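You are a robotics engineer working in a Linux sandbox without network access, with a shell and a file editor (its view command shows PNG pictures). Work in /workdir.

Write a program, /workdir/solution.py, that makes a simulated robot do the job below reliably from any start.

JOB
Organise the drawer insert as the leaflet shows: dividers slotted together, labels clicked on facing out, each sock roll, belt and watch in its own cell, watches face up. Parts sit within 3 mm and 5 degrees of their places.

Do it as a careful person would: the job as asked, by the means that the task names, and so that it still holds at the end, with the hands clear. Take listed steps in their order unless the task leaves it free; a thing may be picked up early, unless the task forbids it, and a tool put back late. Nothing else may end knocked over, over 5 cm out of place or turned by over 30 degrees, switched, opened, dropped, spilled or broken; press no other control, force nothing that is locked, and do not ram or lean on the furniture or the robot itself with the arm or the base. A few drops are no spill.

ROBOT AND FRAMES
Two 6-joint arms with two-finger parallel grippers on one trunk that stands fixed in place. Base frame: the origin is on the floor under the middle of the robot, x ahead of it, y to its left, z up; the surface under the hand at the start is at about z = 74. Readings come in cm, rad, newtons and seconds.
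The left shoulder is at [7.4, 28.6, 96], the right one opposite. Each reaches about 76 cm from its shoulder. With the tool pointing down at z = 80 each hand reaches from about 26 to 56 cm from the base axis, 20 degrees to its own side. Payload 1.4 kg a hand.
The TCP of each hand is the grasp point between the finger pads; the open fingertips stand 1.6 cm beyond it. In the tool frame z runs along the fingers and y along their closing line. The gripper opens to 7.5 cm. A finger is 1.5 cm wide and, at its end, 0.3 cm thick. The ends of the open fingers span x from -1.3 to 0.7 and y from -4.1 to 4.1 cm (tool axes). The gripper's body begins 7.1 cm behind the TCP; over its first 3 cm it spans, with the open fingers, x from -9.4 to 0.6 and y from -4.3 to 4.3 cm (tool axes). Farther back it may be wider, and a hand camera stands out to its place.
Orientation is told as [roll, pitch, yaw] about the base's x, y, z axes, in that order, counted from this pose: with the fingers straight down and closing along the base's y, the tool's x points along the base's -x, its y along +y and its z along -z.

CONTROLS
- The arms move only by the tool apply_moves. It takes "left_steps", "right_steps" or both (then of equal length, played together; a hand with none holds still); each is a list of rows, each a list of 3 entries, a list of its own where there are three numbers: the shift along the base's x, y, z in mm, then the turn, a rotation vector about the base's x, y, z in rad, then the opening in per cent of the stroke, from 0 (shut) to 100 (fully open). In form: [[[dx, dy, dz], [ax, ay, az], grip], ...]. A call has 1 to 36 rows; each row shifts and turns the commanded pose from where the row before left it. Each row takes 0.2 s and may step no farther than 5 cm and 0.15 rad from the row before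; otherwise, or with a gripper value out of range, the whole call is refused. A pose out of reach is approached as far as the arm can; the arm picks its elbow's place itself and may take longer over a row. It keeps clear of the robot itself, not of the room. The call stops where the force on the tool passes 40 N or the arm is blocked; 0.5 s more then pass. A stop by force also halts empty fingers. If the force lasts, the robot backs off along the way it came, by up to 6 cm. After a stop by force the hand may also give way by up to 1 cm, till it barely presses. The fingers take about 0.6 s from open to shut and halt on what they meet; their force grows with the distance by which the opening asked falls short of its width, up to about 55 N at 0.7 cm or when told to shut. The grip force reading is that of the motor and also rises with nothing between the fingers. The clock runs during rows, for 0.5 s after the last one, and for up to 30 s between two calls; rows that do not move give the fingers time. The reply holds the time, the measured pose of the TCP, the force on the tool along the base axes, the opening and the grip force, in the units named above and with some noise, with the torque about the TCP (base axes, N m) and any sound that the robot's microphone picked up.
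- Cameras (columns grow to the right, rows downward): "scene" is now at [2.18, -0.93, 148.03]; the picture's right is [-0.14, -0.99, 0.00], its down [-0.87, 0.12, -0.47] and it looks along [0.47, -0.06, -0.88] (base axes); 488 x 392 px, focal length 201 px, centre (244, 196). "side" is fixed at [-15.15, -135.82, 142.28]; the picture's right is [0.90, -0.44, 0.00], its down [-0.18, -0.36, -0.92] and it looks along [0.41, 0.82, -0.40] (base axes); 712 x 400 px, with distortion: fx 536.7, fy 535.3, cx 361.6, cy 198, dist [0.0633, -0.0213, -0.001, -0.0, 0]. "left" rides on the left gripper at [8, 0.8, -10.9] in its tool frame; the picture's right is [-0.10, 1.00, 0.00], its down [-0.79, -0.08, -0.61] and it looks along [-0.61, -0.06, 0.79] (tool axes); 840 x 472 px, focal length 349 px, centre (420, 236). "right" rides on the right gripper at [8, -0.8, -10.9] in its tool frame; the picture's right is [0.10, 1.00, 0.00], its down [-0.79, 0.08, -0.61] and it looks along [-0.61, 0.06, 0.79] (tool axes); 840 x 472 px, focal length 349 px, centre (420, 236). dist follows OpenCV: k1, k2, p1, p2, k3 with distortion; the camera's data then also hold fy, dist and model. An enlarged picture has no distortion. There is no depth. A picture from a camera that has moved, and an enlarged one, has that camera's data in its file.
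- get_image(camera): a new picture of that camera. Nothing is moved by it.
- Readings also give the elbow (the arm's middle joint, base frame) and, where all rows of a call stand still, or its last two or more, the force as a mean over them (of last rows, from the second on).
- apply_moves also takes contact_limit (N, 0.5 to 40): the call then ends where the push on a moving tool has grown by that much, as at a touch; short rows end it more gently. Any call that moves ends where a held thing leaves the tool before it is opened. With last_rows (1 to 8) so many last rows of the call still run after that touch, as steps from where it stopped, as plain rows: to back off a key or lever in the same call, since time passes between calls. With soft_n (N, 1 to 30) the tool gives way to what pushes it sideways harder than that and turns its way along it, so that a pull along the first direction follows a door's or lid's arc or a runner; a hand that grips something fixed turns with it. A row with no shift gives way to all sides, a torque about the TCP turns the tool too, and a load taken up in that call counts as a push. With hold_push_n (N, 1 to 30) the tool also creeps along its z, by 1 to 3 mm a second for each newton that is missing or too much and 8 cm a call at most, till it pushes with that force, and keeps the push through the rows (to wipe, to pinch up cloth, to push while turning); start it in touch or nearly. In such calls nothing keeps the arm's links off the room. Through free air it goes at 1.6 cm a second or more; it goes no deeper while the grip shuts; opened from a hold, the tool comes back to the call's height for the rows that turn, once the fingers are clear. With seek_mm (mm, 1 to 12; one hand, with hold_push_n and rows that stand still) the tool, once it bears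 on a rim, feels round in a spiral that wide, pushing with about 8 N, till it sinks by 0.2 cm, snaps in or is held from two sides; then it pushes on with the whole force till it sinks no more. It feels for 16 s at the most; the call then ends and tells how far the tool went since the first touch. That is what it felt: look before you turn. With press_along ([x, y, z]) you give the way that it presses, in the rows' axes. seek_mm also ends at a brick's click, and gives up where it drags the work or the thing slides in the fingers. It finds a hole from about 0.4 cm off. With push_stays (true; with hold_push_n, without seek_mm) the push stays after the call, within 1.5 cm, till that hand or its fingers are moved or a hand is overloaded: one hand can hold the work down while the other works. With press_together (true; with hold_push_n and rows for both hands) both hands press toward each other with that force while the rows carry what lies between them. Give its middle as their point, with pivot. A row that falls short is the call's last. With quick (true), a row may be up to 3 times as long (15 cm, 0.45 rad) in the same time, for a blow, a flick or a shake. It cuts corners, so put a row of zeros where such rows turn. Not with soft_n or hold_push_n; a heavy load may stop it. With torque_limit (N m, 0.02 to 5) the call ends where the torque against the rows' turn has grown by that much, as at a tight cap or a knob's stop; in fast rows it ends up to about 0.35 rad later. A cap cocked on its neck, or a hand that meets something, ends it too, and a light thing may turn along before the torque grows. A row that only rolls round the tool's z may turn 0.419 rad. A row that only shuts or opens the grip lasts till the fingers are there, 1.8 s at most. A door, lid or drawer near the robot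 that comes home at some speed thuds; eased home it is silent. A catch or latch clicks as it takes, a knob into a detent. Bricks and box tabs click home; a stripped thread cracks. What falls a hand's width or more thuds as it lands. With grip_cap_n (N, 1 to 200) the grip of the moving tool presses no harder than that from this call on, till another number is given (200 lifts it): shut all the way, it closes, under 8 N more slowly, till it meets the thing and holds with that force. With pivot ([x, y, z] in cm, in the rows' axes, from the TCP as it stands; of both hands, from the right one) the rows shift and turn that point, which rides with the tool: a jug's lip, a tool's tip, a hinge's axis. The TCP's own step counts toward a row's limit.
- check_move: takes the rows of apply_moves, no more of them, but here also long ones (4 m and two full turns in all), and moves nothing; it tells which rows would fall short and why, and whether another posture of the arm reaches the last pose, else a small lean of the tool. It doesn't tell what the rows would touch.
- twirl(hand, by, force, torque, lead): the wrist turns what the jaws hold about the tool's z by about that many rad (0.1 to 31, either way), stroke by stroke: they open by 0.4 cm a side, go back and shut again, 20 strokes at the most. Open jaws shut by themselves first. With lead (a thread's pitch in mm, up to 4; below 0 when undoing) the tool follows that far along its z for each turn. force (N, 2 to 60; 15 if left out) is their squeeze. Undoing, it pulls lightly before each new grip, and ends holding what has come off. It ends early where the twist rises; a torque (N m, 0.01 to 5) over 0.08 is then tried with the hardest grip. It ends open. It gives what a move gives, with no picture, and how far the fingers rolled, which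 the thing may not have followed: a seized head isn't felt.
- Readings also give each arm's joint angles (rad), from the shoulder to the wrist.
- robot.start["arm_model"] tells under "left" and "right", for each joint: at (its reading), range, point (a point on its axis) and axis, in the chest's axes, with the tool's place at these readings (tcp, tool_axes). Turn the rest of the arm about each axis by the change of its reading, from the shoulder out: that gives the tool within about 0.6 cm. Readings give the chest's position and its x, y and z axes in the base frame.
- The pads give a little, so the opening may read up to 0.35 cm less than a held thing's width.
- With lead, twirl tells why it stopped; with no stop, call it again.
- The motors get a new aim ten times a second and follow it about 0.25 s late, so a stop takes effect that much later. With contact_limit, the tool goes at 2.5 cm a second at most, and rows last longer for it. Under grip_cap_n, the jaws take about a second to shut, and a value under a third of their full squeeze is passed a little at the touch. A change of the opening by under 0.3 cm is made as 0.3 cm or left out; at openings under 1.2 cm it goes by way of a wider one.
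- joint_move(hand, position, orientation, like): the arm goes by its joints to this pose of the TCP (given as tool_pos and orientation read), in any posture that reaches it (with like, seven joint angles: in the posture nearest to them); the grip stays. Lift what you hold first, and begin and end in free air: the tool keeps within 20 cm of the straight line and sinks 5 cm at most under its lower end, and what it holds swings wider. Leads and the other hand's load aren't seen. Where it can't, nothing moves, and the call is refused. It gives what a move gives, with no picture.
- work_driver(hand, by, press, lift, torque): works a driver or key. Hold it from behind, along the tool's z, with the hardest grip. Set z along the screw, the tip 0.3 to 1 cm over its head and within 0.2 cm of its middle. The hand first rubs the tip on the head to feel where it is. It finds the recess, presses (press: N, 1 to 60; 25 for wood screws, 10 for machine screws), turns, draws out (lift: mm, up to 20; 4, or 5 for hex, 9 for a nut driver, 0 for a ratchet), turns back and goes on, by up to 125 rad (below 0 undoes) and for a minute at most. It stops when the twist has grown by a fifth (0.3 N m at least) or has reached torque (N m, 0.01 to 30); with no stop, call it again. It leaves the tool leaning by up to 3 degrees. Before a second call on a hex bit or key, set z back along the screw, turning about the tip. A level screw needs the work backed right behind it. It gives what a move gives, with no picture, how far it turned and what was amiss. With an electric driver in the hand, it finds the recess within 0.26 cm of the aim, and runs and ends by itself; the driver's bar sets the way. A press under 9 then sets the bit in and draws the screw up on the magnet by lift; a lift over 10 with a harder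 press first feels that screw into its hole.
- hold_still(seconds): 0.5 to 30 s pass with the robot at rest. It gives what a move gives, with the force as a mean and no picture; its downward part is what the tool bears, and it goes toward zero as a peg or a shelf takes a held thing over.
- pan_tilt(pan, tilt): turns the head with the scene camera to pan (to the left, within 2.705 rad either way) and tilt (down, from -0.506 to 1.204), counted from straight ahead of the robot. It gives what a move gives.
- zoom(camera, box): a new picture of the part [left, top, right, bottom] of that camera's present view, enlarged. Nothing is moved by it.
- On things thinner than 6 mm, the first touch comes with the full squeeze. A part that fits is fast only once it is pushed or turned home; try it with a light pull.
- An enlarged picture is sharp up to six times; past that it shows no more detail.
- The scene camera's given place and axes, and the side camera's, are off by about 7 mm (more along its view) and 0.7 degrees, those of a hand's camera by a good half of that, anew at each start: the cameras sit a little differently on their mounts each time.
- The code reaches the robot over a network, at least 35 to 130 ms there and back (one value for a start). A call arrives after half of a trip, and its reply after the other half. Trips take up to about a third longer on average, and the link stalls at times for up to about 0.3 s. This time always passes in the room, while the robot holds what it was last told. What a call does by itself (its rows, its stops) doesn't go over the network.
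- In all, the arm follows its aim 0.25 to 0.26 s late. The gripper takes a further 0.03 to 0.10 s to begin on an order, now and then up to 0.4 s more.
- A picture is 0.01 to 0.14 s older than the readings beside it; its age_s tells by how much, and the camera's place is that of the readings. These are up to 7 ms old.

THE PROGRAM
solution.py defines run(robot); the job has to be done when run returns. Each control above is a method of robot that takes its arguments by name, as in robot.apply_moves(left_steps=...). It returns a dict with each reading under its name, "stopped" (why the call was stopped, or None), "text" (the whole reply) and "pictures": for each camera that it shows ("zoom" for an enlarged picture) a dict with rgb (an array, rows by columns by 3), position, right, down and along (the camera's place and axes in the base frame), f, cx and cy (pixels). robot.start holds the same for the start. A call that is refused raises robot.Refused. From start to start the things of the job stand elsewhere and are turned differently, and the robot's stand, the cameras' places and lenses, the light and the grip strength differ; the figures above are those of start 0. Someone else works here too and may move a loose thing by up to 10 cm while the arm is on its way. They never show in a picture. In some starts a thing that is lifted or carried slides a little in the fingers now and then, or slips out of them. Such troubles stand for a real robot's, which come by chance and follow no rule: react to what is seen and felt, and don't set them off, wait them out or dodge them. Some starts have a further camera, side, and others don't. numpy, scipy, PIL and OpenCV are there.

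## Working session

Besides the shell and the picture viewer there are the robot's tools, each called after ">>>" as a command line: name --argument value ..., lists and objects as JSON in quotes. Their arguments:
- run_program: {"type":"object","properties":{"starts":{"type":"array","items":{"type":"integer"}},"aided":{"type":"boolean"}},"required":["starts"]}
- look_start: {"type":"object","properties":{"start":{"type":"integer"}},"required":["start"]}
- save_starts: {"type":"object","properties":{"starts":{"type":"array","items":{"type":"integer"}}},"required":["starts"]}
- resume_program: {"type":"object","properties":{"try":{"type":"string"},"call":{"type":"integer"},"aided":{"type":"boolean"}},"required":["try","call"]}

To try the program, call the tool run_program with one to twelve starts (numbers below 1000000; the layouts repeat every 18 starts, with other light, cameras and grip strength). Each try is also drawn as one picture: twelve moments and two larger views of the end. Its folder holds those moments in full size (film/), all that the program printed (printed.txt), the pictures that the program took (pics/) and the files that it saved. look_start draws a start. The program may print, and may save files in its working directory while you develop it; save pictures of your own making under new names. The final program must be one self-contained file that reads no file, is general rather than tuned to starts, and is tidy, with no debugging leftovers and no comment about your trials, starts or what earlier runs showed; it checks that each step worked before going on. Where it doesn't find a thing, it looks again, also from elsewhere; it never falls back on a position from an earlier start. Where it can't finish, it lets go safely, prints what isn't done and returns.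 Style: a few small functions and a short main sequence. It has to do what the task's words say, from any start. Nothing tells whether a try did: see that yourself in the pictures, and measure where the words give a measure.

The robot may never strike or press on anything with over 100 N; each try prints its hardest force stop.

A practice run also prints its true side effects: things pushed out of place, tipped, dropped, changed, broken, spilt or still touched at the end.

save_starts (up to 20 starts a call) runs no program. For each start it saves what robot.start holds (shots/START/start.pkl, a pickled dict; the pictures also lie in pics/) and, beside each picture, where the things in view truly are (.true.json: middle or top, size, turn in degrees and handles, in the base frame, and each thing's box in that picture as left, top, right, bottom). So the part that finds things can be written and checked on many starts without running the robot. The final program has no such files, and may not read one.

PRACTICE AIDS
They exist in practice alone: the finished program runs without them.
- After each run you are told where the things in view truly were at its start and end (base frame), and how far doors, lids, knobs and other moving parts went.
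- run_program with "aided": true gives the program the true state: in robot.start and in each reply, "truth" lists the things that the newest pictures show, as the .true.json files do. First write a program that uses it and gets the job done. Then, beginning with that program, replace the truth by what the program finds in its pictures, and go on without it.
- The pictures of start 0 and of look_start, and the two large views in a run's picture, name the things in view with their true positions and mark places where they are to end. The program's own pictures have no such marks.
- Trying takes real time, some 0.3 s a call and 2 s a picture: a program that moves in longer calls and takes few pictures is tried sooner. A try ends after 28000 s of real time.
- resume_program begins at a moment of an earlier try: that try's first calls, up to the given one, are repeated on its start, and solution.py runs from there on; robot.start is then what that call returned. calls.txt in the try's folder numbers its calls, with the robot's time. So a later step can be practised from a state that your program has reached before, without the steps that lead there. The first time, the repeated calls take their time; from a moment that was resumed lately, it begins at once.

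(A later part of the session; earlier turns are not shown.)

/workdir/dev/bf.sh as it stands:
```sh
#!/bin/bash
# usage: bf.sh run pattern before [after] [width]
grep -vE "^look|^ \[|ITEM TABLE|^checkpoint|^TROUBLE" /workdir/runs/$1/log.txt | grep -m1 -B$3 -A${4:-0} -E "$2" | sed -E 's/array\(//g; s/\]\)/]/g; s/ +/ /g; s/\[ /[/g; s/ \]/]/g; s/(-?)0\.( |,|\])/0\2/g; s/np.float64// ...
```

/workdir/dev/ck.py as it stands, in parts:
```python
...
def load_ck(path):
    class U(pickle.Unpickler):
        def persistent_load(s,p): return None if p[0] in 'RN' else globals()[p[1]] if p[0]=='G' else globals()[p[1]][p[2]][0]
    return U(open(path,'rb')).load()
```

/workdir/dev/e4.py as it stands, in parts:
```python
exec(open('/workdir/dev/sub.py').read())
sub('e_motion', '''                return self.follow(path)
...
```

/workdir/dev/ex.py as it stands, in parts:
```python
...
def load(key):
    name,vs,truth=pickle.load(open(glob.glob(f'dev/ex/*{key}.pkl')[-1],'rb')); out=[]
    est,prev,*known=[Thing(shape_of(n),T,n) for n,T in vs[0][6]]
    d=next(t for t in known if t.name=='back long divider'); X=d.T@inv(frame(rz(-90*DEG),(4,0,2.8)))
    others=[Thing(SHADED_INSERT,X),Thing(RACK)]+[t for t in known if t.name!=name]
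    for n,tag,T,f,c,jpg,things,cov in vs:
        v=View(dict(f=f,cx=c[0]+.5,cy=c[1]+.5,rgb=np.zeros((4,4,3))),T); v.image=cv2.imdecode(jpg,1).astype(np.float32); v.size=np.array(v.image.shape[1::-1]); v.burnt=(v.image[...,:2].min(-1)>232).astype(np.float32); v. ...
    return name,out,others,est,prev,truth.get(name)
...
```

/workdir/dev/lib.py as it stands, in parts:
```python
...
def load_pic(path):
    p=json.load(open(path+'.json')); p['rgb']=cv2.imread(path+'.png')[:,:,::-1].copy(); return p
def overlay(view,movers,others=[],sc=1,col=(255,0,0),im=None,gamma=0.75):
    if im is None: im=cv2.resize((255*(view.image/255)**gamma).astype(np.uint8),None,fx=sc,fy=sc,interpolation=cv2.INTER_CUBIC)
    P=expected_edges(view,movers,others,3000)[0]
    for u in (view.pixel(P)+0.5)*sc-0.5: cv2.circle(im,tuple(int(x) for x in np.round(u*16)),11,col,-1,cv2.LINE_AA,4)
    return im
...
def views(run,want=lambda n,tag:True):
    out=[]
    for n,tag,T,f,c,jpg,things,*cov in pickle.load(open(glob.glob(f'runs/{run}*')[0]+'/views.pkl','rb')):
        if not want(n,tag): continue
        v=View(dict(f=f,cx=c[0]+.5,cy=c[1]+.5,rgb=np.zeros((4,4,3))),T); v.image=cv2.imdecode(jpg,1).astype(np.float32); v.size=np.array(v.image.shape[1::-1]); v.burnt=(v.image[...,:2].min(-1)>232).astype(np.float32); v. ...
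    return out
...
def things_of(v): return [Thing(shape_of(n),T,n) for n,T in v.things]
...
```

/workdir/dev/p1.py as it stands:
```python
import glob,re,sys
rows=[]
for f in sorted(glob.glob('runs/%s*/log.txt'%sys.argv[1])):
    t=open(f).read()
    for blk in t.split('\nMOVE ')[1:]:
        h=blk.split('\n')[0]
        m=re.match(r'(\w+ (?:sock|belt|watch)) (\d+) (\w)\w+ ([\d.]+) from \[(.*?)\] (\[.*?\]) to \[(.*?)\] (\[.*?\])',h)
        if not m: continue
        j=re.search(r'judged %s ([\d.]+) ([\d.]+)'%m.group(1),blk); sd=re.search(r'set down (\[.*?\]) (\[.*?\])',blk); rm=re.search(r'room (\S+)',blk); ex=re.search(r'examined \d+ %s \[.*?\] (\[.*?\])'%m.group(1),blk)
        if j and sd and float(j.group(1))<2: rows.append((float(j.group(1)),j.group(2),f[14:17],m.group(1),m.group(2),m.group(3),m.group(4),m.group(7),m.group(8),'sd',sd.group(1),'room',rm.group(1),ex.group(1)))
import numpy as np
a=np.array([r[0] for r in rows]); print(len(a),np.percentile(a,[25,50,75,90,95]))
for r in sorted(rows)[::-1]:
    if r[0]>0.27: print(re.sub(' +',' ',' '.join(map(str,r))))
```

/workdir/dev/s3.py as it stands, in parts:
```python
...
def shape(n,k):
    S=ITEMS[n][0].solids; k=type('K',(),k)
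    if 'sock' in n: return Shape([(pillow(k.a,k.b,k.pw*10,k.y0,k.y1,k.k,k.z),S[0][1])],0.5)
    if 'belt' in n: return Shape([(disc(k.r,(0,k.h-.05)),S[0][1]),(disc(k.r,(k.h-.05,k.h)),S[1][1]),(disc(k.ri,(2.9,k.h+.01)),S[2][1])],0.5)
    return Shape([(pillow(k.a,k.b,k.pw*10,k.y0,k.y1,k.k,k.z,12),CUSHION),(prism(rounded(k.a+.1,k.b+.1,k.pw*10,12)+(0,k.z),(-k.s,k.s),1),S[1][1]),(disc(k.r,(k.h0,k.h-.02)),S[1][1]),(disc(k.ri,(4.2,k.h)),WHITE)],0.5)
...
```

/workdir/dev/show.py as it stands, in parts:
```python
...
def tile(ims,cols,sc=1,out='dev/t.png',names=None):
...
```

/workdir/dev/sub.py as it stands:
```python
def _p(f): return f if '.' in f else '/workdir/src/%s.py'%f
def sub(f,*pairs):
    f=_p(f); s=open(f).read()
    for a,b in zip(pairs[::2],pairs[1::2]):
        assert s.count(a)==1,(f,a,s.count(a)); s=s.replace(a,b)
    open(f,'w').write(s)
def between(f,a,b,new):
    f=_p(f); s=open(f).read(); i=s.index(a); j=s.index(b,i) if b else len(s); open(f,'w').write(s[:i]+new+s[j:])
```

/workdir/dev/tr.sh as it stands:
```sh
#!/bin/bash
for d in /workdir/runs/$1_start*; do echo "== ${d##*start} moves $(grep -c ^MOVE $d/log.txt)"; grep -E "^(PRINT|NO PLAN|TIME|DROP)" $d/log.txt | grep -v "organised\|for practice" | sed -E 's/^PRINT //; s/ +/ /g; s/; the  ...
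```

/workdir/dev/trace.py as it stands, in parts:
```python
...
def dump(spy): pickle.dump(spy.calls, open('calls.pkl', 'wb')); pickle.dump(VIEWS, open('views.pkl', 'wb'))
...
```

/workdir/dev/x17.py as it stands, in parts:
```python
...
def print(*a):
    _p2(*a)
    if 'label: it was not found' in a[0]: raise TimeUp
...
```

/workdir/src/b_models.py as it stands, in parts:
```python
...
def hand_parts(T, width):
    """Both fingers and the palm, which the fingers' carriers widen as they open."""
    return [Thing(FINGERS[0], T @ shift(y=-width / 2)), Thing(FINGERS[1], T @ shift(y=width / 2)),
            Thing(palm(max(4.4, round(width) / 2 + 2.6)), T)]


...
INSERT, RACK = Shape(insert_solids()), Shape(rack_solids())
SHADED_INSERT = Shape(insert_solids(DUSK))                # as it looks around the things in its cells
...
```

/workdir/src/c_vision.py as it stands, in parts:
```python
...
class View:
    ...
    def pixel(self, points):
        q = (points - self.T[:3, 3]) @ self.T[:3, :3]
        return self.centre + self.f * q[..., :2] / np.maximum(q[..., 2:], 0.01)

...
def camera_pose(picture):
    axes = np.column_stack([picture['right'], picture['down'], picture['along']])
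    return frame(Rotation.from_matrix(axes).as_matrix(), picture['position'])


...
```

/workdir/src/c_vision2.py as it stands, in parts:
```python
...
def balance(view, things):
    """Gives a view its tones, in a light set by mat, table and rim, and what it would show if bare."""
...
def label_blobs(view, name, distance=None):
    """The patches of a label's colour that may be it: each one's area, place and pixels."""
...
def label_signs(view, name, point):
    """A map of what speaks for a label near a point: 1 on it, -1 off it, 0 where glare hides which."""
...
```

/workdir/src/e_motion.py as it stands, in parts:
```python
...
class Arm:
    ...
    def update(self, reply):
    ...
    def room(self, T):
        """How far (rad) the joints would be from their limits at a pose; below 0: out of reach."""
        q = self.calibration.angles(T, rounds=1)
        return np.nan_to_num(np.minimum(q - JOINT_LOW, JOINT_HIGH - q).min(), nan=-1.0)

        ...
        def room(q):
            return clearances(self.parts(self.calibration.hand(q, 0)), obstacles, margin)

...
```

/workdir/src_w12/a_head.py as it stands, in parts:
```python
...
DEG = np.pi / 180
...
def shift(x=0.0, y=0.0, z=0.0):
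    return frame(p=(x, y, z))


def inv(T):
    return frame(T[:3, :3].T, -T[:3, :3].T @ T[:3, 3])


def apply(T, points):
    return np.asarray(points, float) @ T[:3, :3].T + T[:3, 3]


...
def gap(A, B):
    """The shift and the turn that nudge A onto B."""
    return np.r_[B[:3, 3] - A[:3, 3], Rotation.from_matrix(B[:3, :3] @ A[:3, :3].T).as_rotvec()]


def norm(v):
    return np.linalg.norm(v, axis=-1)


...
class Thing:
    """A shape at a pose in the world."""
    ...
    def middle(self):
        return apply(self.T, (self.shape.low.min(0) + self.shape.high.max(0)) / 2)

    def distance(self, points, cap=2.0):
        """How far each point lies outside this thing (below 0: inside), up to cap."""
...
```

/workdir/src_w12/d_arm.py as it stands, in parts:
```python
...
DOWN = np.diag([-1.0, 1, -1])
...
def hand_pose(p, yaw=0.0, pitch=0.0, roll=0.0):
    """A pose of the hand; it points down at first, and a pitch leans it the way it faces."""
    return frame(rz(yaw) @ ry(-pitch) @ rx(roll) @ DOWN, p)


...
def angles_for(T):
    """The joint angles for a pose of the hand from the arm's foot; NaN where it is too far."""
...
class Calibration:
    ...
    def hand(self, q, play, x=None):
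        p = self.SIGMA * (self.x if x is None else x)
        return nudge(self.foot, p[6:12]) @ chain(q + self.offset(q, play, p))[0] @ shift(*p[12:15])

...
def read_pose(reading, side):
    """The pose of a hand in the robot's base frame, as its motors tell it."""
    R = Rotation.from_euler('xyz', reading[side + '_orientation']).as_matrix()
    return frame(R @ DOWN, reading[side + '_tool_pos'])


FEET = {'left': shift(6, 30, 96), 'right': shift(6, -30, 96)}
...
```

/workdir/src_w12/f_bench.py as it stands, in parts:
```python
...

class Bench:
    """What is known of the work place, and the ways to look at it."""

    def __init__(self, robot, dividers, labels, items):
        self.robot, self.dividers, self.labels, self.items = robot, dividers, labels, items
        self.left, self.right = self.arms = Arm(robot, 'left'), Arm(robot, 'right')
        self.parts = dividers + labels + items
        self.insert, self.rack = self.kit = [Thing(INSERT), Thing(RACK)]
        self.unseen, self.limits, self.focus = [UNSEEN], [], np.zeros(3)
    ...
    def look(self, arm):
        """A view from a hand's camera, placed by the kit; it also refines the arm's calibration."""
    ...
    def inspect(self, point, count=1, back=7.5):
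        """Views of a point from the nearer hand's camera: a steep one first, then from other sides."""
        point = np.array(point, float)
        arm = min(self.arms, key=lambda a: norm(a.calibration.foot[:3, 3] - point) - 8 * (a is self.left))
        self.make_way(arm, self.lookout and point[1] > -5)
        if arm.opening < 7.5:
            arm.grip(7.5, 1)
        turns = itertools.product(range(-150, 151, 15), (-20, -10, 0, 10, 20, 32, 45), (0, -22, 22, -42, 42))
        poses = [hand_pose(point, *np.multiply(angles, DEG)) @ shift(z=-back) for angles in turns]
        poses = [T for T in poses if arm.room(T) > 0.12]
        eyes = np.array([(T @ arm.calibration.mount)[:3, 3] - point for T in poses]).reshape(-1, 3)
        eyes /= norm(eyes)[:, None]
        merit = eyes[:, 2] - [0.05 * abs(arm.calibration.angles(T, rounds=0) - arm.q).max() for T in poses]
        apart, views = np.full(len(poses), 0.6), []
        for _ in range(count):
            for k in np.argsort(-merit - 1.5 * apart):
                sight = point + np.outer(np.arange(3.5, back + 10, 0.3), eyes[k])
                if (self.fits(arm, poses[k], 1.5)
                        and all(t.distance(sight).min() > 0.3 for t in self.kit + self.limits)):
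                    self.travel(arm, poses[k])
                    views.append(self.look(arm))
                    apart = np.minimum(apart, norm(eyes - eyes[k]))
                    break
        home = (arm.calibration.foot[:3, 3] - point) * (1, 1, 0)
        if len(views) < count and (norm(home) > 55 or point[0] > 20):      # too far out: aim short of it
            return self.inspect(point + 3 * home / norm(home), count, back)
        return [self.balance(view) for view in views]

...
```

```bash
cd /workdir && dev/tr.sh 041 | cut -c1-170; python dev/p1.py 041; python dev/p1.py 039 2>&1 | tail -14; grep -n "located\|fit_label\|leads" runs/041_start133/log.txt | cut -c1-170 | head -12; grep -n "black belt" runs/041_start135/log.txt | cut -c1-170 | tail -12
```

```text
== 133 moves 26
== 134 moves 30
545 yellow label: it does not go over the wall; trying again
565 yellow label: it does not go over the wall; trying again
584 yellow label: it does not go over the wall; trying again
610 yellow label: it does not go over the wall
1382 red watch: the fingers do not get down beside it
== 135 moves 27
491 white sock: it is not where it was
769 black belt: it is not where it was
826 brown belt: it is not where it was
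== 137 moves 29
101 back long divider: it does not go down its slots; trying again
1118 blue watch: it is not where it was
50 [0.1    0.14   0.2    0.254  0.3375]
0.56 0.2 134 grey sock 822 l 5.6 0.07 11.44 1.4 [yaw -0 lean 35] sd [-0.07 -0.04 -0.1 ] room 0.3 [-0.47 11.31 3.25]
0.55 0.0 135 brown belt 841 r 5.7 0. -3.75 0.95 [yaw 90 lean 10] sd [0.05 0.08 0.07] room 0.22 [-0.12 -3.22 2.32]
0.36 0.8 134 black sock 884 r 4.9 -7.93 11.47 1.4 [yaw 90 lean 20] sd [-0.08 -0.19 -0.06] room 0.25 [-8.01 11.12 3.16]
0.31 9.1 134 red watch 1392 r 4.45 -8.03 -11.03 1.4 [yaw 90 lean 0] sd [-0.28 -0.25 -0.02] room 0.05 [ -7.76 -11.19 3.02]
0.29 3.8 134 blue watch 1222 r 4.45 -0.03 -11.06 0.95 [yaw 90 lean 0] sd [0.06 0.01 0.13] room 0.5 [ 0.21 -11.24 3.05]
                    overwrite_input=overwrite_input,
                    method=method)
    r = func(a, **kwargs)
    result = _quantile(arr,
                       quantiles=q,
    ...<2 lines>...
                       out=out,
                       weights=wgt)
    slices_having_nans = np.isnan(arr[-1, ...])
                                  ~~~^^^^^^^^^
IndexError: index -1 is out of bounds for axis 0 with size 0
79:  leads pink label [(10, array([17., 45.])), (4, array([ -3., -22.])), (5, array([  5., -23.])), (2, array([  2., -24.])), (1, array([ 35., -31.]))]
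83:   fit_label 1.11
84:  located pink label 0.72 0.13 (array([18.  , 45.38,  0.64]), array([0.  , 0.24, 0.97]), array([ 0.74,  0.65, -0.17]))
98:   fit_label 1.98
99:  located pink label 0.94 0.79 (array([ 1.96, 27.52,  0.88]), array([-0.  ,  0.01,  1.  ]), array([ 0.01,  1.  , -0.01]))
112:   fit_label 1.28
113:  located pink label 0.84 0.39 (array([-7.95, 15.46,  6.  ]), array([-0.  ,  1.  , -0.01]), array([0.01, 0.01, 1.  ]))
127:  leads green label [(13, array([-12.,  44.]))]
131:   fit_label 1.62
132:  located green label 0.66 0.57 (array([-11.24,  43.74,   0.91]), array([0.01, 0.  , 1.  ]), array([ 0.94, -0.33, -0.01]))
146:   fit_label 1.93
147:  located green label 0.87 0.84 (array([ 1.9 , 28.04,  0.89]), array([ 0.01, -0.  ,  1.  ]), array([-1.  ,  0.  ,  0.01]))
362:PRINT 769 black belt: it is not where it was
363:TROUBLE 769 black belt it is not where it was
368:   item black belt [0.66 0.51] at [ 18.31 -49.11  -0.73] [-0.35  0.16  0.2 ] [ 2. -0. -2.]
369:  examined 780 black belt [0.71 0.51] [ 18.25 -49.12   0.76] up 1.00
370:  judged black belt 46.54 0.0 False
371:MOVE black belt 780 right 5.7 from [ 18.25 -49.12  -0.8 ] [yaw -6 lean 28] to [ 8.   -3.75  1.9 ] [yaw 45 lean 28] set_down t 1765.7
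373:   item black belt [0.25 0.37] at [ 18.2  -48.98  -0.89] [-0.05  0.14 -0.09] [  2.   0. -27.]
377:  measure black belt (0.44, array([-0.23, -0.08,  0.02]), array([-0.6,  0.5,  0. ])) (0.43, array([-0.25, -0.11,  0.12]), array([-0.,  0.,  0.]))
384:   item black belt [0.67 0.7 ] at [ 8.13 -3.67  0.79] [ 0.13  0.08 -0.01] [0. 2. 1.]
385:  examined 820 black belt [0.72 0.7 ] [ 8.19 -3.67  2.29] up 1.00
386:  judged black belt 0.2 0.0 True
513:   item black belt [0.62 0.65] at [ 8.21 -3.72  0.8 ] [ 0.02 -0.04  0.  ] [0. 1. 3.]
```

```bash
cd /workdir && cat dev/ck.py; ls runs/041_start133/*.pkl | head -8; cat runs/039_start133/pics/303_left.json; cat dev/show.py; dev/bf.sh 041_start134 "545 yellow" 14 30 200
```

```text
exec(open('/workdir/dev/mock.py').read())
import io
def load_ck(path):
    class U(pickle.Unpickler):
        def persistent_load(s,p): return None if p[0] in 'RN' else globals()[p[1]] if p[0]=='G' else globals()[p[1]][p[2]][0]
    return U(open(path,'rb')).load()
runs/041_start133/calls.pkl
runs/041_start133/ck_1001_blue_watch.pkl
runs/041_start133/ck_1027_red_watch.pkl
runs/041_start133/ck_126_front_long_divider.pkl
runs/041_start133/ck_160_right_short_divider.pkl
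runs/041_start133/ck_200_middle_short_divider.pkl
runs/041_start133/ck_233_left_short_divider.pkl
runs/041_start133/ck_341_pink_label.pkl
{"position": [46.4, 43.64, 86.45], "right": [-0.3235, 0.6965, -0.6404], "down": [0.2261, 0.7141, 0.6624], "along": [0.9188, 0.0695, -0.3885], "f": 348.9, "cx": 420.0, "cy": 236.0, "age_s": 0.041}import sys,pickle,cv2,numpy as np
def pics(run,tag=None,cam=None):
    L=pickle.load(open(f'runs/{run}/log.pkl','rb'))
    return [e for e in L if e[0] in('pic','zoom') and (tag is None or e[2]==tag) and (cam is None or e[1]==cam)]
def tile(ims,cols,sc=1,out='dev/t.png',names=None):
    ims=[cv2.resize(np.ascontiguousarray(i),None,fx=sc,fy=sc,interpolation=cv2.INTER_CUBIC if sc>1 else cv2.INTER_AREA) for i in ims]
    H=max(i.shape[0] for i in ims);W=max(i.shape[1] for i in ims); rows=(len(ims)+cols-1)//cols
    o=np.zeros((rows*H,cols*W,3),np.uint8)
    for k,i in enumerate(ims):
        o[k//cols*H:k//cols*H+i.shape[0],k%cols*W:k%cols*W+i.shape[1]]=i
        cv2.putText(o,str(k) if names is None else str(names[k]),(k%cols*W+3,k//cols*H+14),0,0.5,(255,255,0),1)
    cv2.imwrite(out,o[:,:,::-1])
DRAG yellow label 472 [-4.61 -0.92] ('left', '[yaw 12 lean 22]')
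 insert 0.85 [-0.01 0.01 -0.06]
 fit_label 1.02
 located yellow label 0.55 0.32 ([19. , 35.5 , 0.93], [-0.27, 0 , -0.96], [-0.61, 0.78, 0.17])
DRAG yellow label 492 [-4.81 -0.96] ('left', '[yaw 12 lean 22]')
 insert 0.86 [-0.01 0.01 -0.06]
 fit_label 0.97
 located yellow label 0.55 0.29 ([19.13, 35.31, 0.86], [-0.25, -0.01, -0.97], [-0.66, 0.74, 0.16])
MOVE yellow label 514 left 4.4 from [19.13 35.31 0.86] [yaw -47 lean 51] to [-8.3 15.5 6.7] [yaw -90 lean -30] hang_label t 1075.8
 confirm 0.73 [-0.04 0.01 0.08] [0.22 0.8 -0.89]
 picked 527 width 4.25 of 4.4 force 57.2 [-0.04 -0.15 -0.02]
 insert 0.87 [0 0 -0.07]
 measure yellow label (-0.27, [0.06, 0.19, 0.07], [11.1, -1.1, 0.8]) (-0.26, [0.06, 0.16, 0.09], [7.6, -1.2, 0.6])
 straddle [0.11 -0.3 1.35] [0.09 -0.04 -0.52]
PRINT 545 yellow label: it does not go over the wall; trying again
 insert 0.81 [0 0.06 -0.13]
 measure yellow label (0.23, [-0.01, -0.02, 0.09], [8.1, 0.3, 0.1]) (0.19, [-0.01, -0.02, 0.09], [8. , 0.2, -0.1])
 straddle [-0.04 -0.2 1.43] [0.12 0.11 -0.41]
PRINT 565 yellow label: it does not go over the wall; trying again
 insert 0.84 [0.01 0.12 -0.18]
 measure yellow label (0.17, [0 , 0.21, 0.04], [16.7, 0.3, -0.2]) (0.35, [0.01, -0.01, 0.13], [0.1, 0.2, 0])
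 straddle [0.09 -0.23 1.52] [-0.16 -0.01 -0.36]
PRINT 584 yellow label: it does not go over the wall; trying again
 insert 0.84 [0.02 0.19 -0.25]
 measure yellow label (0.25, [-0.01, -0.01, -0.11], [-7.4, 0.4, -0.1]) (0.22, [-0.01, -0.01, -0.11], [-7.2, 0.4, -0.1])
 straddle [0.1 -0.27 1.39] [0.14 -0.05 -0.65]
PRINT 610 yellow label: it does not go over the wall
 measure yellow label (-0.32, [0.13, -0.15, 0], [2.2, 5.6, -1.3]) (-0.27, [0.13, -0.16, -0.01], [0.7, 1. , -0.3])
 set down [0.18 0.14 0.43] [0.22 -0.13 0.19]
 room 0.8
 insert 0.85 [0 0.07 -0.05]
 fit_label 1.4
 located yellow label 0.82 0.57 ([20.56, 34.03, 0.6], [0.22, 0 , 0.97], [0.62, -0.77, -0.14])
MOVE yellow label 648 left 4.4 from [20.56 34.03 0.6] [yaw 130 lean -24] to [2. 28. 1.02] [yaw -0 lean -5] set_down t 1300.4
 confirm 0.97 [-0.02 -0.01 0.05] [0.61 0.47 -0.15]
 picked 669 width 4.3 of 4.4 force 56.7 [-0.23 -0.11 0.22]
 measure yellow label (0.47, [-0.19, -0.07, 0.16], [-0.2, 0.3, 0.1]) (0.29, [-0.11, -0.02, 0], [0 , 0.8, 0.2])
 set down [-0.12 -0.01 0.07] [0 0.26 0.03]
 room 0.8
 insert 0.84 [0 0.07 -0.04]
 fit_label 1.99
 located yellow label 0.93 0.8 ([2.3 , 27.96, 0.9], [0, 0, 1.], [-1., 0, 0])
MOVE yellow label 700 left 4.4 from [2.3 27.96 0.9] [yaw 0 lean 37] to [-8.21 15.72 6.7] [yaw 90 lean -52] hang_label t 1394.7
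 confirm 0.9 [0.05 0.02 -0.06] [-0.33 -0.18 -0.34]
 picked 715 width 4.32 of 4.4 force 57.6 [0.43 0.1 0.08]
```

```bash
cd /workdir && grep -n "located yellow\|DRAG yellow" runs/041_start134/log.txt | cut -c1-150 | head -12; cat > dev/o1.py <<'EOF'
exec(open('/workdir/dev/ck.py').read())
import copy
b=load_ck('runs/041_start133/ck_233_left_short_divider.pkl')
st=pickle.load(open('shots/133/start.pkl','rb'))
mount=inv(read_pose(st,'left'))@camera_pose(st['pictures']['left'])
P='runs/039_start133/pics/'
fs=sorted([f for f in glob.glob(P+'*left.png') if 278<=int(f.split('/')[-1].split('_')[0])<=400])
arm=b.left; out=[]
b.right.q=angles_for(inv(FEET['right'])@hand_pose((13,-55,100),-70*DEG)); b.right.T=b.right.calibration.hand(b.right.q,0)
for f in fs:
    p=load_pic(f[:-4]); H=camera_pose(p)@inv(mount)
    arm.span=0; arm.update({'left_tool_pos':H[:3,3],'left_orientation':Rotation.from_matrix(H[:3,:3]@DOWN).as_euler('xyz'),'left_width':7.5})
    class R:
        def get_image(camera): return {'pictures':{camera:p}}
    b.robot=R; T=arm.T; v=b.balance(b.look(arm)); v.n=int(f.split('/')[-1][:3]); del v.picture
    print(v.n,round(v.share,2),gap(T,arm.T)[:3],v.T[:3,3],apply(arm.T,(0,0,7.5)),[(round(a),q.round(1)) for a,q,_ in label_blobs(v,'pink label')][:2]); out.append(v)
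pickle.dump([(v.n,v.T,v.f,v.centre,v.image.round().astype(np.uint8),[(t.T,[c for c,_ in t.shape.solids]) for t in v.cover]) for v in out],open('dev/o133.pkl','wb'))
EOF
timeout 500 python dev/o1.py
```

```text
181:  located yellow label 0.79 0.48 (array([19.6 , 34.55,  0.75]), array([ 0.31, -0.  ,  0.95]), array([ 0.48, -0.87, -0.16]))
182:DRAG yellow label 450 [-4.64 -1.58] ('left', '[yaw -2 lean 22]')
189:  located yellow label 0.73 0.79 (array([19.53, 34.39,  0.77]), array([ 0.33, -0.01,  0.94]), array([ 0.52, -0.83, -0.19]))
190:DRAG yellow label 472 [-4.61 -0.92] ('left', '[yaw 12 lean 22]')
197:  located yellow label 0.55 0.32 (array([19.  , 35.5 ,  0.93]), array([-0.27, -0.  , -0.96]), array([-0.61,  0.78,  0.17]))
198:DRAG yellow label 492 [-4.81 -0.96] ('left', '[yaw 12 lean 22]')
205:  located yellow label 0.55 0.29 (array([19.13, 35.31,  0.86]), array([-0.25, -0.01, -0.97]), array([-0.66,  0.74,  0.16]))
241:  located yellow label 0.82 0.57 (array([20.56, 34.03,  0.6 ]), array([0.22, 0.  , 0.97]), array([ 0.62, -0.77, -0.14]))
255:  located yellow label 0.93 0.8 (array([ 2.3 , 27.96,  0.9 ]), array([ 0., -0.,  1.]), array([-1., -0.,  0.]))
269:  located yellow label 0.95 0.44 (array([-8.12, 15.74,  5.98]), array([ 0.01,  1.  , -0.01]), array([0.01, 0.01, 1.  ]))
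282 0.91 [-0.1   0.34  0.09] [10.02 42.93 19.19] [17.51 45.24  0.3 ] [(7, array([25.8, 45.6,  0. ]))]
286 0.85 [ 0.1  -0.11 -0.12] [10.66 56.44 15.78] [17.56 45.09  0.24] [(6, array([25.3, 46.5,  0.1]))]
290 0.7 [ 0.05 -0.08  0.07] [16.67 31.41 15.6 ] [17.38 44.91  0.25] [(9, array([26.2, 45. ,  0. ]))]
293 0.85 [-0.02 -0.05  0.05] [10.05 42.54 19.4 ] [17.48 44.61  0.46] [(7, array([25.8, 45.6,  0. ]))]
295 0.69 [ 0.05 -0.02  0.08] [16.73 31.57 15.68] [17.54 45.03  0.28] [(9, array([26.2, 45. ,  0. ]))]
299 0.82 [-0.13  0.04 -0.18] [10.75 56.   15.76] [17.46 44.65  0.14] [(6, array([25.3, 46.5,  0.2]))]
303 0.73 [-0.01 -0.02  0.06] [ 0.95 46.36 12.26] [17.6  44.84  0.41] [(3, array([25.7, 46. , -0.3]))]
305 0.54 [-0.02 -0.06 -0.04] [ 5.02 33.13 11.42] [17.21 44.95 -0.01] [(7, array([26. , 45.8, -0.3]))]
307 0.73 [0.06 0.01 0.12] [13.74 36.32 18.54] [17.57 44.72  0.26] [(8, array([25.9, 45.2,  0.1]))]
309 0.76 [0.12 0.16 0.03] [-11.39  38.64  27.56] [-11.45  40.27   7.16] []
311 0.84 [0.01 0.04 0.02] [ 1.39 40.7  27.5 ] [ 0.91 42.15  7.11] [(10, array([25.4, 45.5,  0.3]))]
314 0.59 [-0.03  0.01 -0.02] [ 6.28 44.52  7.56] [25.39 45.69  0.41] [(5, array([26.4, 46.1, -0.4]))]
316 0.62 [ 0.02 -0.05 -0.05] [ 6.76 49.08  7.42] [25.6  45.19  0.47] [(3, array([26.1, 46.1, -0.4]))]
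318 0.4 [ 0.01 -0.01  0.1 ] [ 6.84 42.44  8.06] [25.61 45.77  0.61] [(8, array([26.3, 46.2, -0.4]))]
320 0.48 [-0.   -0.04 -0.06] [ 6.8  42.3   7.84] [25.56 45.78  0.48] [(8, array([26.4, 46.2, -0.4]))]
322 0.61 [-0.06 -0.    0.03] [ 6.79 49.3   7.44] [25.59 45.44  0.53] [(3, array([26.1, 46.2, -0.4]))]
324 0.58 [ 0.02 -0.01 -0.03] [ 6.27 45.91  7.45] [25.39 45.59  0.28] [(6, array([26.3, 46.1, -0.4]))]
327 0.74 [-0.01 -0.01 -0.02] [ 6.42 47.24  7.7 ] [25.36 45.65  0.25] [(7, array([26.4, 46.2, -0.4]))]
329 0.48 [ 0.   -0.02 -0.  ] [ 6.17 43.61  6.77] [25.55 45.25  0.47] [(8, array([26.6, 46.2, -0.4]))]
331 0.78 [ 0.04 -0.07 -0.02] [ 5.83 48.48  4.11] [25.54 45.29  0.4 ] [(2, array([28.7, 45.7, -0.6]))]
333 0.83 [0.04 0.02 0.06] [14.31 39.47 27.99] [14.02 41.05  7.63] [(7, array([25.7, 45.3,  0.2]))]
335 0.74 [ 0.02  0.02 -0.02] [-0.15 26.99 27.44] [ 0.61 28.4   7.08] []
338 0.47 [-0.02  0.01  0.03] [-5.9   0.88 29.45] [-4.94  1.98  9.01] []
340 0.55 [-0.02  0.01 -0.01] [ 0.93  6.79 27.75] [7.56 2.97 8.78] [(2, array([ 36.7, -38.7,  -0.1])), (2, array([ 30.9, -32.6,  -0.1]))]
342 0.72 [0.01 0.   0.  ] [-14.55  12.77  27.5 ] [-13.13  13.18   7.11] []
354 0.44 [ 0.03 -0.05 -0.01] [ 7.2  45.5   7.03] [26.14 45.13  0.41] [(6, array([26.2, 45.5, -0.4]))]
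356 0.78 [ 0.   -0.04 -0.03] [ 6.08 48.17  3.67] [25.82 45.02 -0.05] [(1, array([29.1, 45.5, -0.6]))]
358 0.57 [ 0.01 -0.02 -0.05] [ 6.45 47.8   5.79] [25.74 45.4  -0.3 ] [(4, array([26.7, 46. , -0.5]))]
360 0.55 [-0.01  0.01  0.03] [ 6.69 45.77  7.23] [25.79 45.45 -0.02] [(6, array([26.2, 46.1, -0.4]))]
362 0.79 [ 0.02 -0.04 -0.02] [ 6.1  48.26  3.83] [25.85 45.16  0.13] [(2, array([28.1, 45.8, -0.5]))]
364 0.54 [-0.   -0.    0.02] [ 6.47 47.89  6.  ] [25.74 45.49 -0.09] [(4, array([26.5, 46. , -0.5]))]
366 0.52 [-0.01 -0.01  0.01] [ 6.46 43.65  6.25] [25.83 45.43 -0.13] [(7, array([26.8, 46.3, -0.5]))]
368 0.56 [ 0.01  0.01 -0.02] [ 6.84 45.54  7.29] [25.98 45.12  0.19] [(6, array([26.2, 46.1, -0.4]))]
371 0.56 [-0.01  0.02  0.01] [ 6.81 45.65  7.31] [25.93 45.34  0.12] [(6, array([26.2, 46.2, -0.4]))]
373 0.71 [ 0.02 -0.    0.02] [-10.42  37.57  27.56] [-10.36  35.89   7.15] []
375 0.78 [0.   0.02 0.  ] [ 2.32 39.12 27.52] [ 1.94 37.61  7.13] [(3, array([25.9, 44. ,  0.4]))]
377 0.81 [-0.03 -0.02  0.  ] [ 6.21 36.61 26.03] [13.13 36.56  6.77] [(9, array([25.7, 45.4,  0.1]))]
379 0.72 [-0. -0. -0.] [ 0.22 25.38 27.5 ] [-0.5  24.03  7.1 ] []
381 0.5 [-0.01  0.04  0.  ] [-6.25 -0.58 29.62] [-7.79 -1.01  9.22] [(4, array([ -1.8, -22.6,   1.2])), (1, array([  4.6, -22.7,   1.1]))]
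383 0.54 [-0.02 -0.01  0.02] [-0.08  4.3  27.99] [ 4.68 -0.64  8.71] [(2, array([ 37.1, -37.8,  -0.1])), (3, array([ 36.6, -50. ,  -0.2]))]
385 0.66 [-0.02  0.01  0.  ] [-14.79  11.26  27.54] [-15.37   9.81   7.13] []
396 0.48 [ 0.06 -0.05 -0.  ] [ 7.11 45.36  6.97] [25.96 44.98  0.25] [(6, array([26.3, 45.6, -0.4]))]
398 0.78 [ 0.   -0.02 -0.02] [ 5.97 48.24  3.74] [25.71 45.02 -0.02] [(2, array([29.2, 45.4, -0.6]))]
400 0.54 [ 0.   -0.   -0.01] [ 6.56 47.81  6.02] [25.86 45.4  -0.04] [(5, array([26.4, 46. , -0.4]))]
```

```bash
cd /workdir && cat > dev/e5.py <<'EOF'
exec(open('/workdir/dev/sub.py').read())
sub('f_bench', '''        turns = itertools.product(range(-150, 151, 15), (-20, -10, 0, 10, 20, 32, 45), (0, -22, 22, -42, 42))
        poses = [hand_pose(point, *np.multiply(angles, DEG)) @ shift(z=-back) for angles in turns]
        poses = [T for T in poses if arm.room(T) > 0.12]
        eyes = np.array([(T @ arm.calibration.mount)[:3, 3] - point for T in poses]).reshape(-1, 3)
        eyes /= norm(eyes)[:, None]
        merit = eyes[:, 2] - [0.05 * abs(arm.calibration.angles(T, rounds=0) - arm.q).max() for T in poses]
''', '''        poses = viewing_poses(arm, point, back)
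        eyes = np.array([(T @ arm.calibration.mount)[:3, 3] - point for T in poses]).reshape(-1, 3)
        eyes /= norm(eyes)[:, None]
        merit = eyes[:, 2] - [0.05 * abs(arm.calibration.angles(T, rounds=0) - arm.q).max()
                              + 0.02 * norm(apply(inv(T), point)[:2]) for T in poses]
''', '''        home = (arm.calibration.foot[:3, 3] - point) * (1, 1, 0)
        if len(views) < count and (norm(home) > 55 or point[0] > 20):      # too far out: aim short of it
            return self.inspect(point + 3 * home / norm(home), count, back)
''', '', '''class Bench:''', '''def viewing_poses(arm, point, back):
    """Poses that show a point to an open hand's camera; they also aim short of one that lies far out."""
    home, mount = (arm.calibration.foot[:3, 3] - point) * (1, 1, 0), arm.calibration.mount
    shorts = range(0, 16, 3) if norm(home) > 55 or point[0] > 20 else [0]
    turns = itertools.product(range(-150, 151, 15), (-20, -10, 0, 10, 20, 32, 45), (0, -22, 22, -42, 42))

    def in_sight(target):
        x, y, z = apply(inv(mount), target)
        sight = np.linspace(mount[:3, 3], target, 30)
        return (abs(x) < 0.9 * z and abs(y) < 0.5 * z
                and all(part.distance(sight).min() > 1.1 for part in hand_parts(np.eye(4), 7.5)))

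    poses = [hand_pose(point + short * home / norm(home), *np.multiply(angles, DEG)) @ shift(z=-back)
             for angles in turns for short in shorts]
    return [T for T in poses if arm.room(T) > 0.12 and in_sight(apply(inv(T), point))]


class Bench:''')
EOF
python dev/e5.py; cat > dev/o2.py <<'EOF'
exec(open('/workdir/dev/ck.py').read())
b=load_ck('runs/041_start133/ck_233_left_short_divider.pkl'); b.lookout=None
for a,s in zip(b.arms,(1,-1)):
    a.q=angles_for(inv(FEET[a.side])@hand_pose((13,55*s,100),70*s*DEG)); a.T=a.calibration.hand(a.q,0); a.opening=a.width=7.5
got=[]
b.make_way=lambda *a:None; b.travel=lambda arm,T:got.append((arm,T)); b.look=lambda a:None; b.balance=lambda v:v
for p,back in (((2,28,1),7.5),((14,40,1),7.5),((18,45,1),7.5),((22,45,0),7.5),((26,45.5,0),7.5),((30,45,0),7.5),((27,30,0),7.5),((15,-44,3),14),((16,-24,2),10),((20,-24,2),10),((26,-30,2),10),((30,-30,2),10),((8,11,3),10),((8,-4,3),10)):
    got.clear(); t=time.time(); b.focus=np.array([0,0,0.]); b.inspect(p,3,back)
    E=[(T@a.calibration.mount)[:3,3]-p for a,T in got]
    print(p,'%.1fs'%(time.time()-t),[ 'el %.0f az %.0f d %.0f off %.0f'%(np.arcsin(e[2]/norm(e))/DEG,np.arctan2(-e[1],-e[0])/DEG,norm(e),norm(apply(inv(T),p)[:2])) for e,(a,T) in zip(E,got)])
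EOF
timeout 500 python dev/o2.py; grep -h -B1 "located" runs/03[0-9]*/log.txt runs/041*/log.txt | grep fit_label | awk '{print int($2*10)/10}' | sort -n | uniq -c | tr '\n' ';'
```

```text
(2, 28, 1) 0.2s ['el 86 az 46 d 20 off 0', 'el 57 az -56 d 20 off 0', 'el 49 az 12 d 20 off 0']
(14, 40, 1) 0.2s ['el 86 az -119 d 20 off 0', 'el 57 az 19 d 20 off 0', 'el 50 az -45 d 20 off 0']
(18, 45, 1) 1.2s ['el 70 az -1 d 20 off 0', 'el 57 az 79 d 20 off 0', 'el 50 az -60 d 20 off 0']
(22, 45, 0) 1.2s ['el 68 az 45 d 20 off 0', 'el 53 az -27 d 22 off 3', 'el 40 az 17 d 20 off 0']
(26, 45.5, 0) 0.9s ['el 55 az -18 d 23 off 6', 'el 54 az 44 d 23 off 5', 'el 27 az 13 d 23 off 2']
(30, 45, 0) 1.0s ['el 49 az 19 d 25 off 8', 'el 38 az -23 d 25 off 8', 'el 14 az 17 d 26 off 4']
(27, 30, 0) 1.0s ['el 57 az -18 d 23 off 5', 'el 40 az 28 d 24 off 5', 'el 26 az -47 d 24 off 5']
(15, -44, 3) 1.1s ['el 71 az -17 d 27 off 0', 'el 47 az 46 d 27 off 0', 'el 53 az -80 d 27 off 0']
(16, -24, 2) 0.2s ['el 88 az 170 d 23 off 0', 'el 58 az -14 d 23 off 0', 'el 53 az 58 d 23 off 0']
(20, -24, 2) 1.1s ['el 71 az 8 d 23 off 0', 'el 53 az 73 d 23 off 0', 'el 51 az -53 d 23 off 0']
(26, -30, 2) 0.9s ['el 65 az 16 d 24 off 3', 'el 54 az -49 d 24 off 3', 'el 33 az -7 d 23 off 0']
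(30, -30, 2) 0.9s ['el 58 az 28 d 25 off 5', 'el 50 az -41 d 25 off 6', 'el 29 az 1 d 28 off 5']
(8, 11, 3) 0.2s ['el 88 az 59 d 23 off 0', 'el 52 az -87 d 23 off 0', 'el 51 az -20 d 23 off 0']
(8, -4, 3) 1.3s ['el 68 az -22 d 23 off 0', 'el 52 az -102 d 23 off 0', 'el 43 az 30 d 23 off 0']
      1 0.3;      2 0.7;      3 0.9;      2 1;      4 1.1;      4 1.2;      6 1.3;     12 1.4;     30 1.5;     34 1.6;     58 1.7;     68 1.8;    109 1.9;     49 2;
```

```bash
cd /workdir && grep -B1 "located" runs/03[0-9]*/log.txt runs/041*/log.txt | grep -A1 "fit_label \(0\.\|1\.[01]\|1.2[0-4]\)" | grep located | sed 's/runs\///; s/\/log.txt: *located//; s/array//g' | cut -c1-140; cat > dev/o3.py <<'EOF'
exec(open('/workdir/dev/ck.py').read())
V=views('041_start134',lambda n,t:t=='yellow label' and n<520)
print([v.n for v in V])
others=[Thing(SHADED_INSERT),Thing(RACK)]
ims=[]
for v in V[:12]:
    th=things_of(v)[0]; balance(v,others); s=label_signs(v,th.name,th.middle())
    c=v.pixel(th.middle()).astype(int); sl=np.s_[max(0,c[1]-62):c[1]+62,max(0,c[0]-62):c[0]+62]
    im=overlay(v,[th],others,2,gamma=1.6)[max(0,c[1]-62)*2:(c[1]+62)*2,max(0,c[0]-62)*2:(c[0]+62)*2]
    ims+=[im,cv2.resize(np.dstack([(s[sl]+1)*127]*3).astype(np.uint8),None,fx=2,fy=2)]
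tile(ims,6)
EOF
timeout 300 python dev/o3.py
```

```text
031_start93 green label 0.59 0.18 (([ 8.62, 17.38,  0.79]), ([ 0.02, -0.02,  1.  ]), ([-0.02,  1.  ,  0.02]))
031_start94 pink label 0.62 0.26 (([-8.42, 15.51,  6.02]), ([-0.  ,  1.  , -0.01]), ([0.01, 0.01, 1.  ]))
031_start94 yellow label 0.61 0.35 (([17.15, 42.7 ,  0.92]), ([ 0.01, -0.  ,  1.  ]), ([ 0.99, -0.16, -0.01]))
033_start101 yellow label 0.64 0.2 (([ 2.67, 46.35,  0.08]), ([-0.01, -0.  ,  1.  ]), ([-0.03,  1.  ,  0.  ]))
033_start107 yellow label 0.69 0.15 (([ 2.12, 45.01,  0.69]), ([-0.  ,  0.2 ,  0.98]), ([-0.69, -0.71,  0.14]))
036_start107 pink label 0.79 0.94 (([30.46, 46.52, -0.42]), ([ 0.98, -0.2 ,  0.06]), ([ 0.06, -0.  , -1.  ]))
037_start123 yellow label 0.9 0.62 (([14.2 , 36.44,  0.91]), ([-0.01, -0.  ,  1.  ]), ([-0.91,  0.42, -0.01]))
041_start133 pink label 0.72 0.13 (([18.  , 45.38,  0.64]), ([0.  , 0.24, 0.97]), ([ 0.74,  0.65, -0.17]))
041_start133 yellow label 0.61 0.34 (([20.4 , 39.  ,  0.61]), ([0.23, 0.02, 0.97]), ([-0.08,  1.  , -0.  ]))
041_start134 yellow label 0.73 0.79 (([19.53, 34.39,  0.77]), ([ 0.33, -0.01,  0.94]), ([ 0.52, -0.83, -0.19]))
041_start134 yellow label 0.55 0.32 (([19.  , 35.5 ,  0.93]), ([-0.27, -0.  , -0.96]), ([-0.61,  0.78,  0.17]))
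041_start134 yellow label 0.55 0.29 (([19.13, 35.31,  0.86]), ([-0.25, -0.01, -0.97]), ([-0.66,  0.74,  0.16]))
041_start135 pink label 0.73 0.54 (([16.6 , 39.58,  0.91]), ([0.  , 0.01, 1.  ]), ([-0.84,  0.55, -0.  ]))
041_start135 yellow label 0.76 0.24 (([ 2.02, 41.24,  2.37]), ([ 1.  , -0.01, -0.01]), ([0.01, 0.01, 1.  ]))
[450, 450, 450, 472, 472, 472, 492, 492, 492, 514, 514, 514]
```

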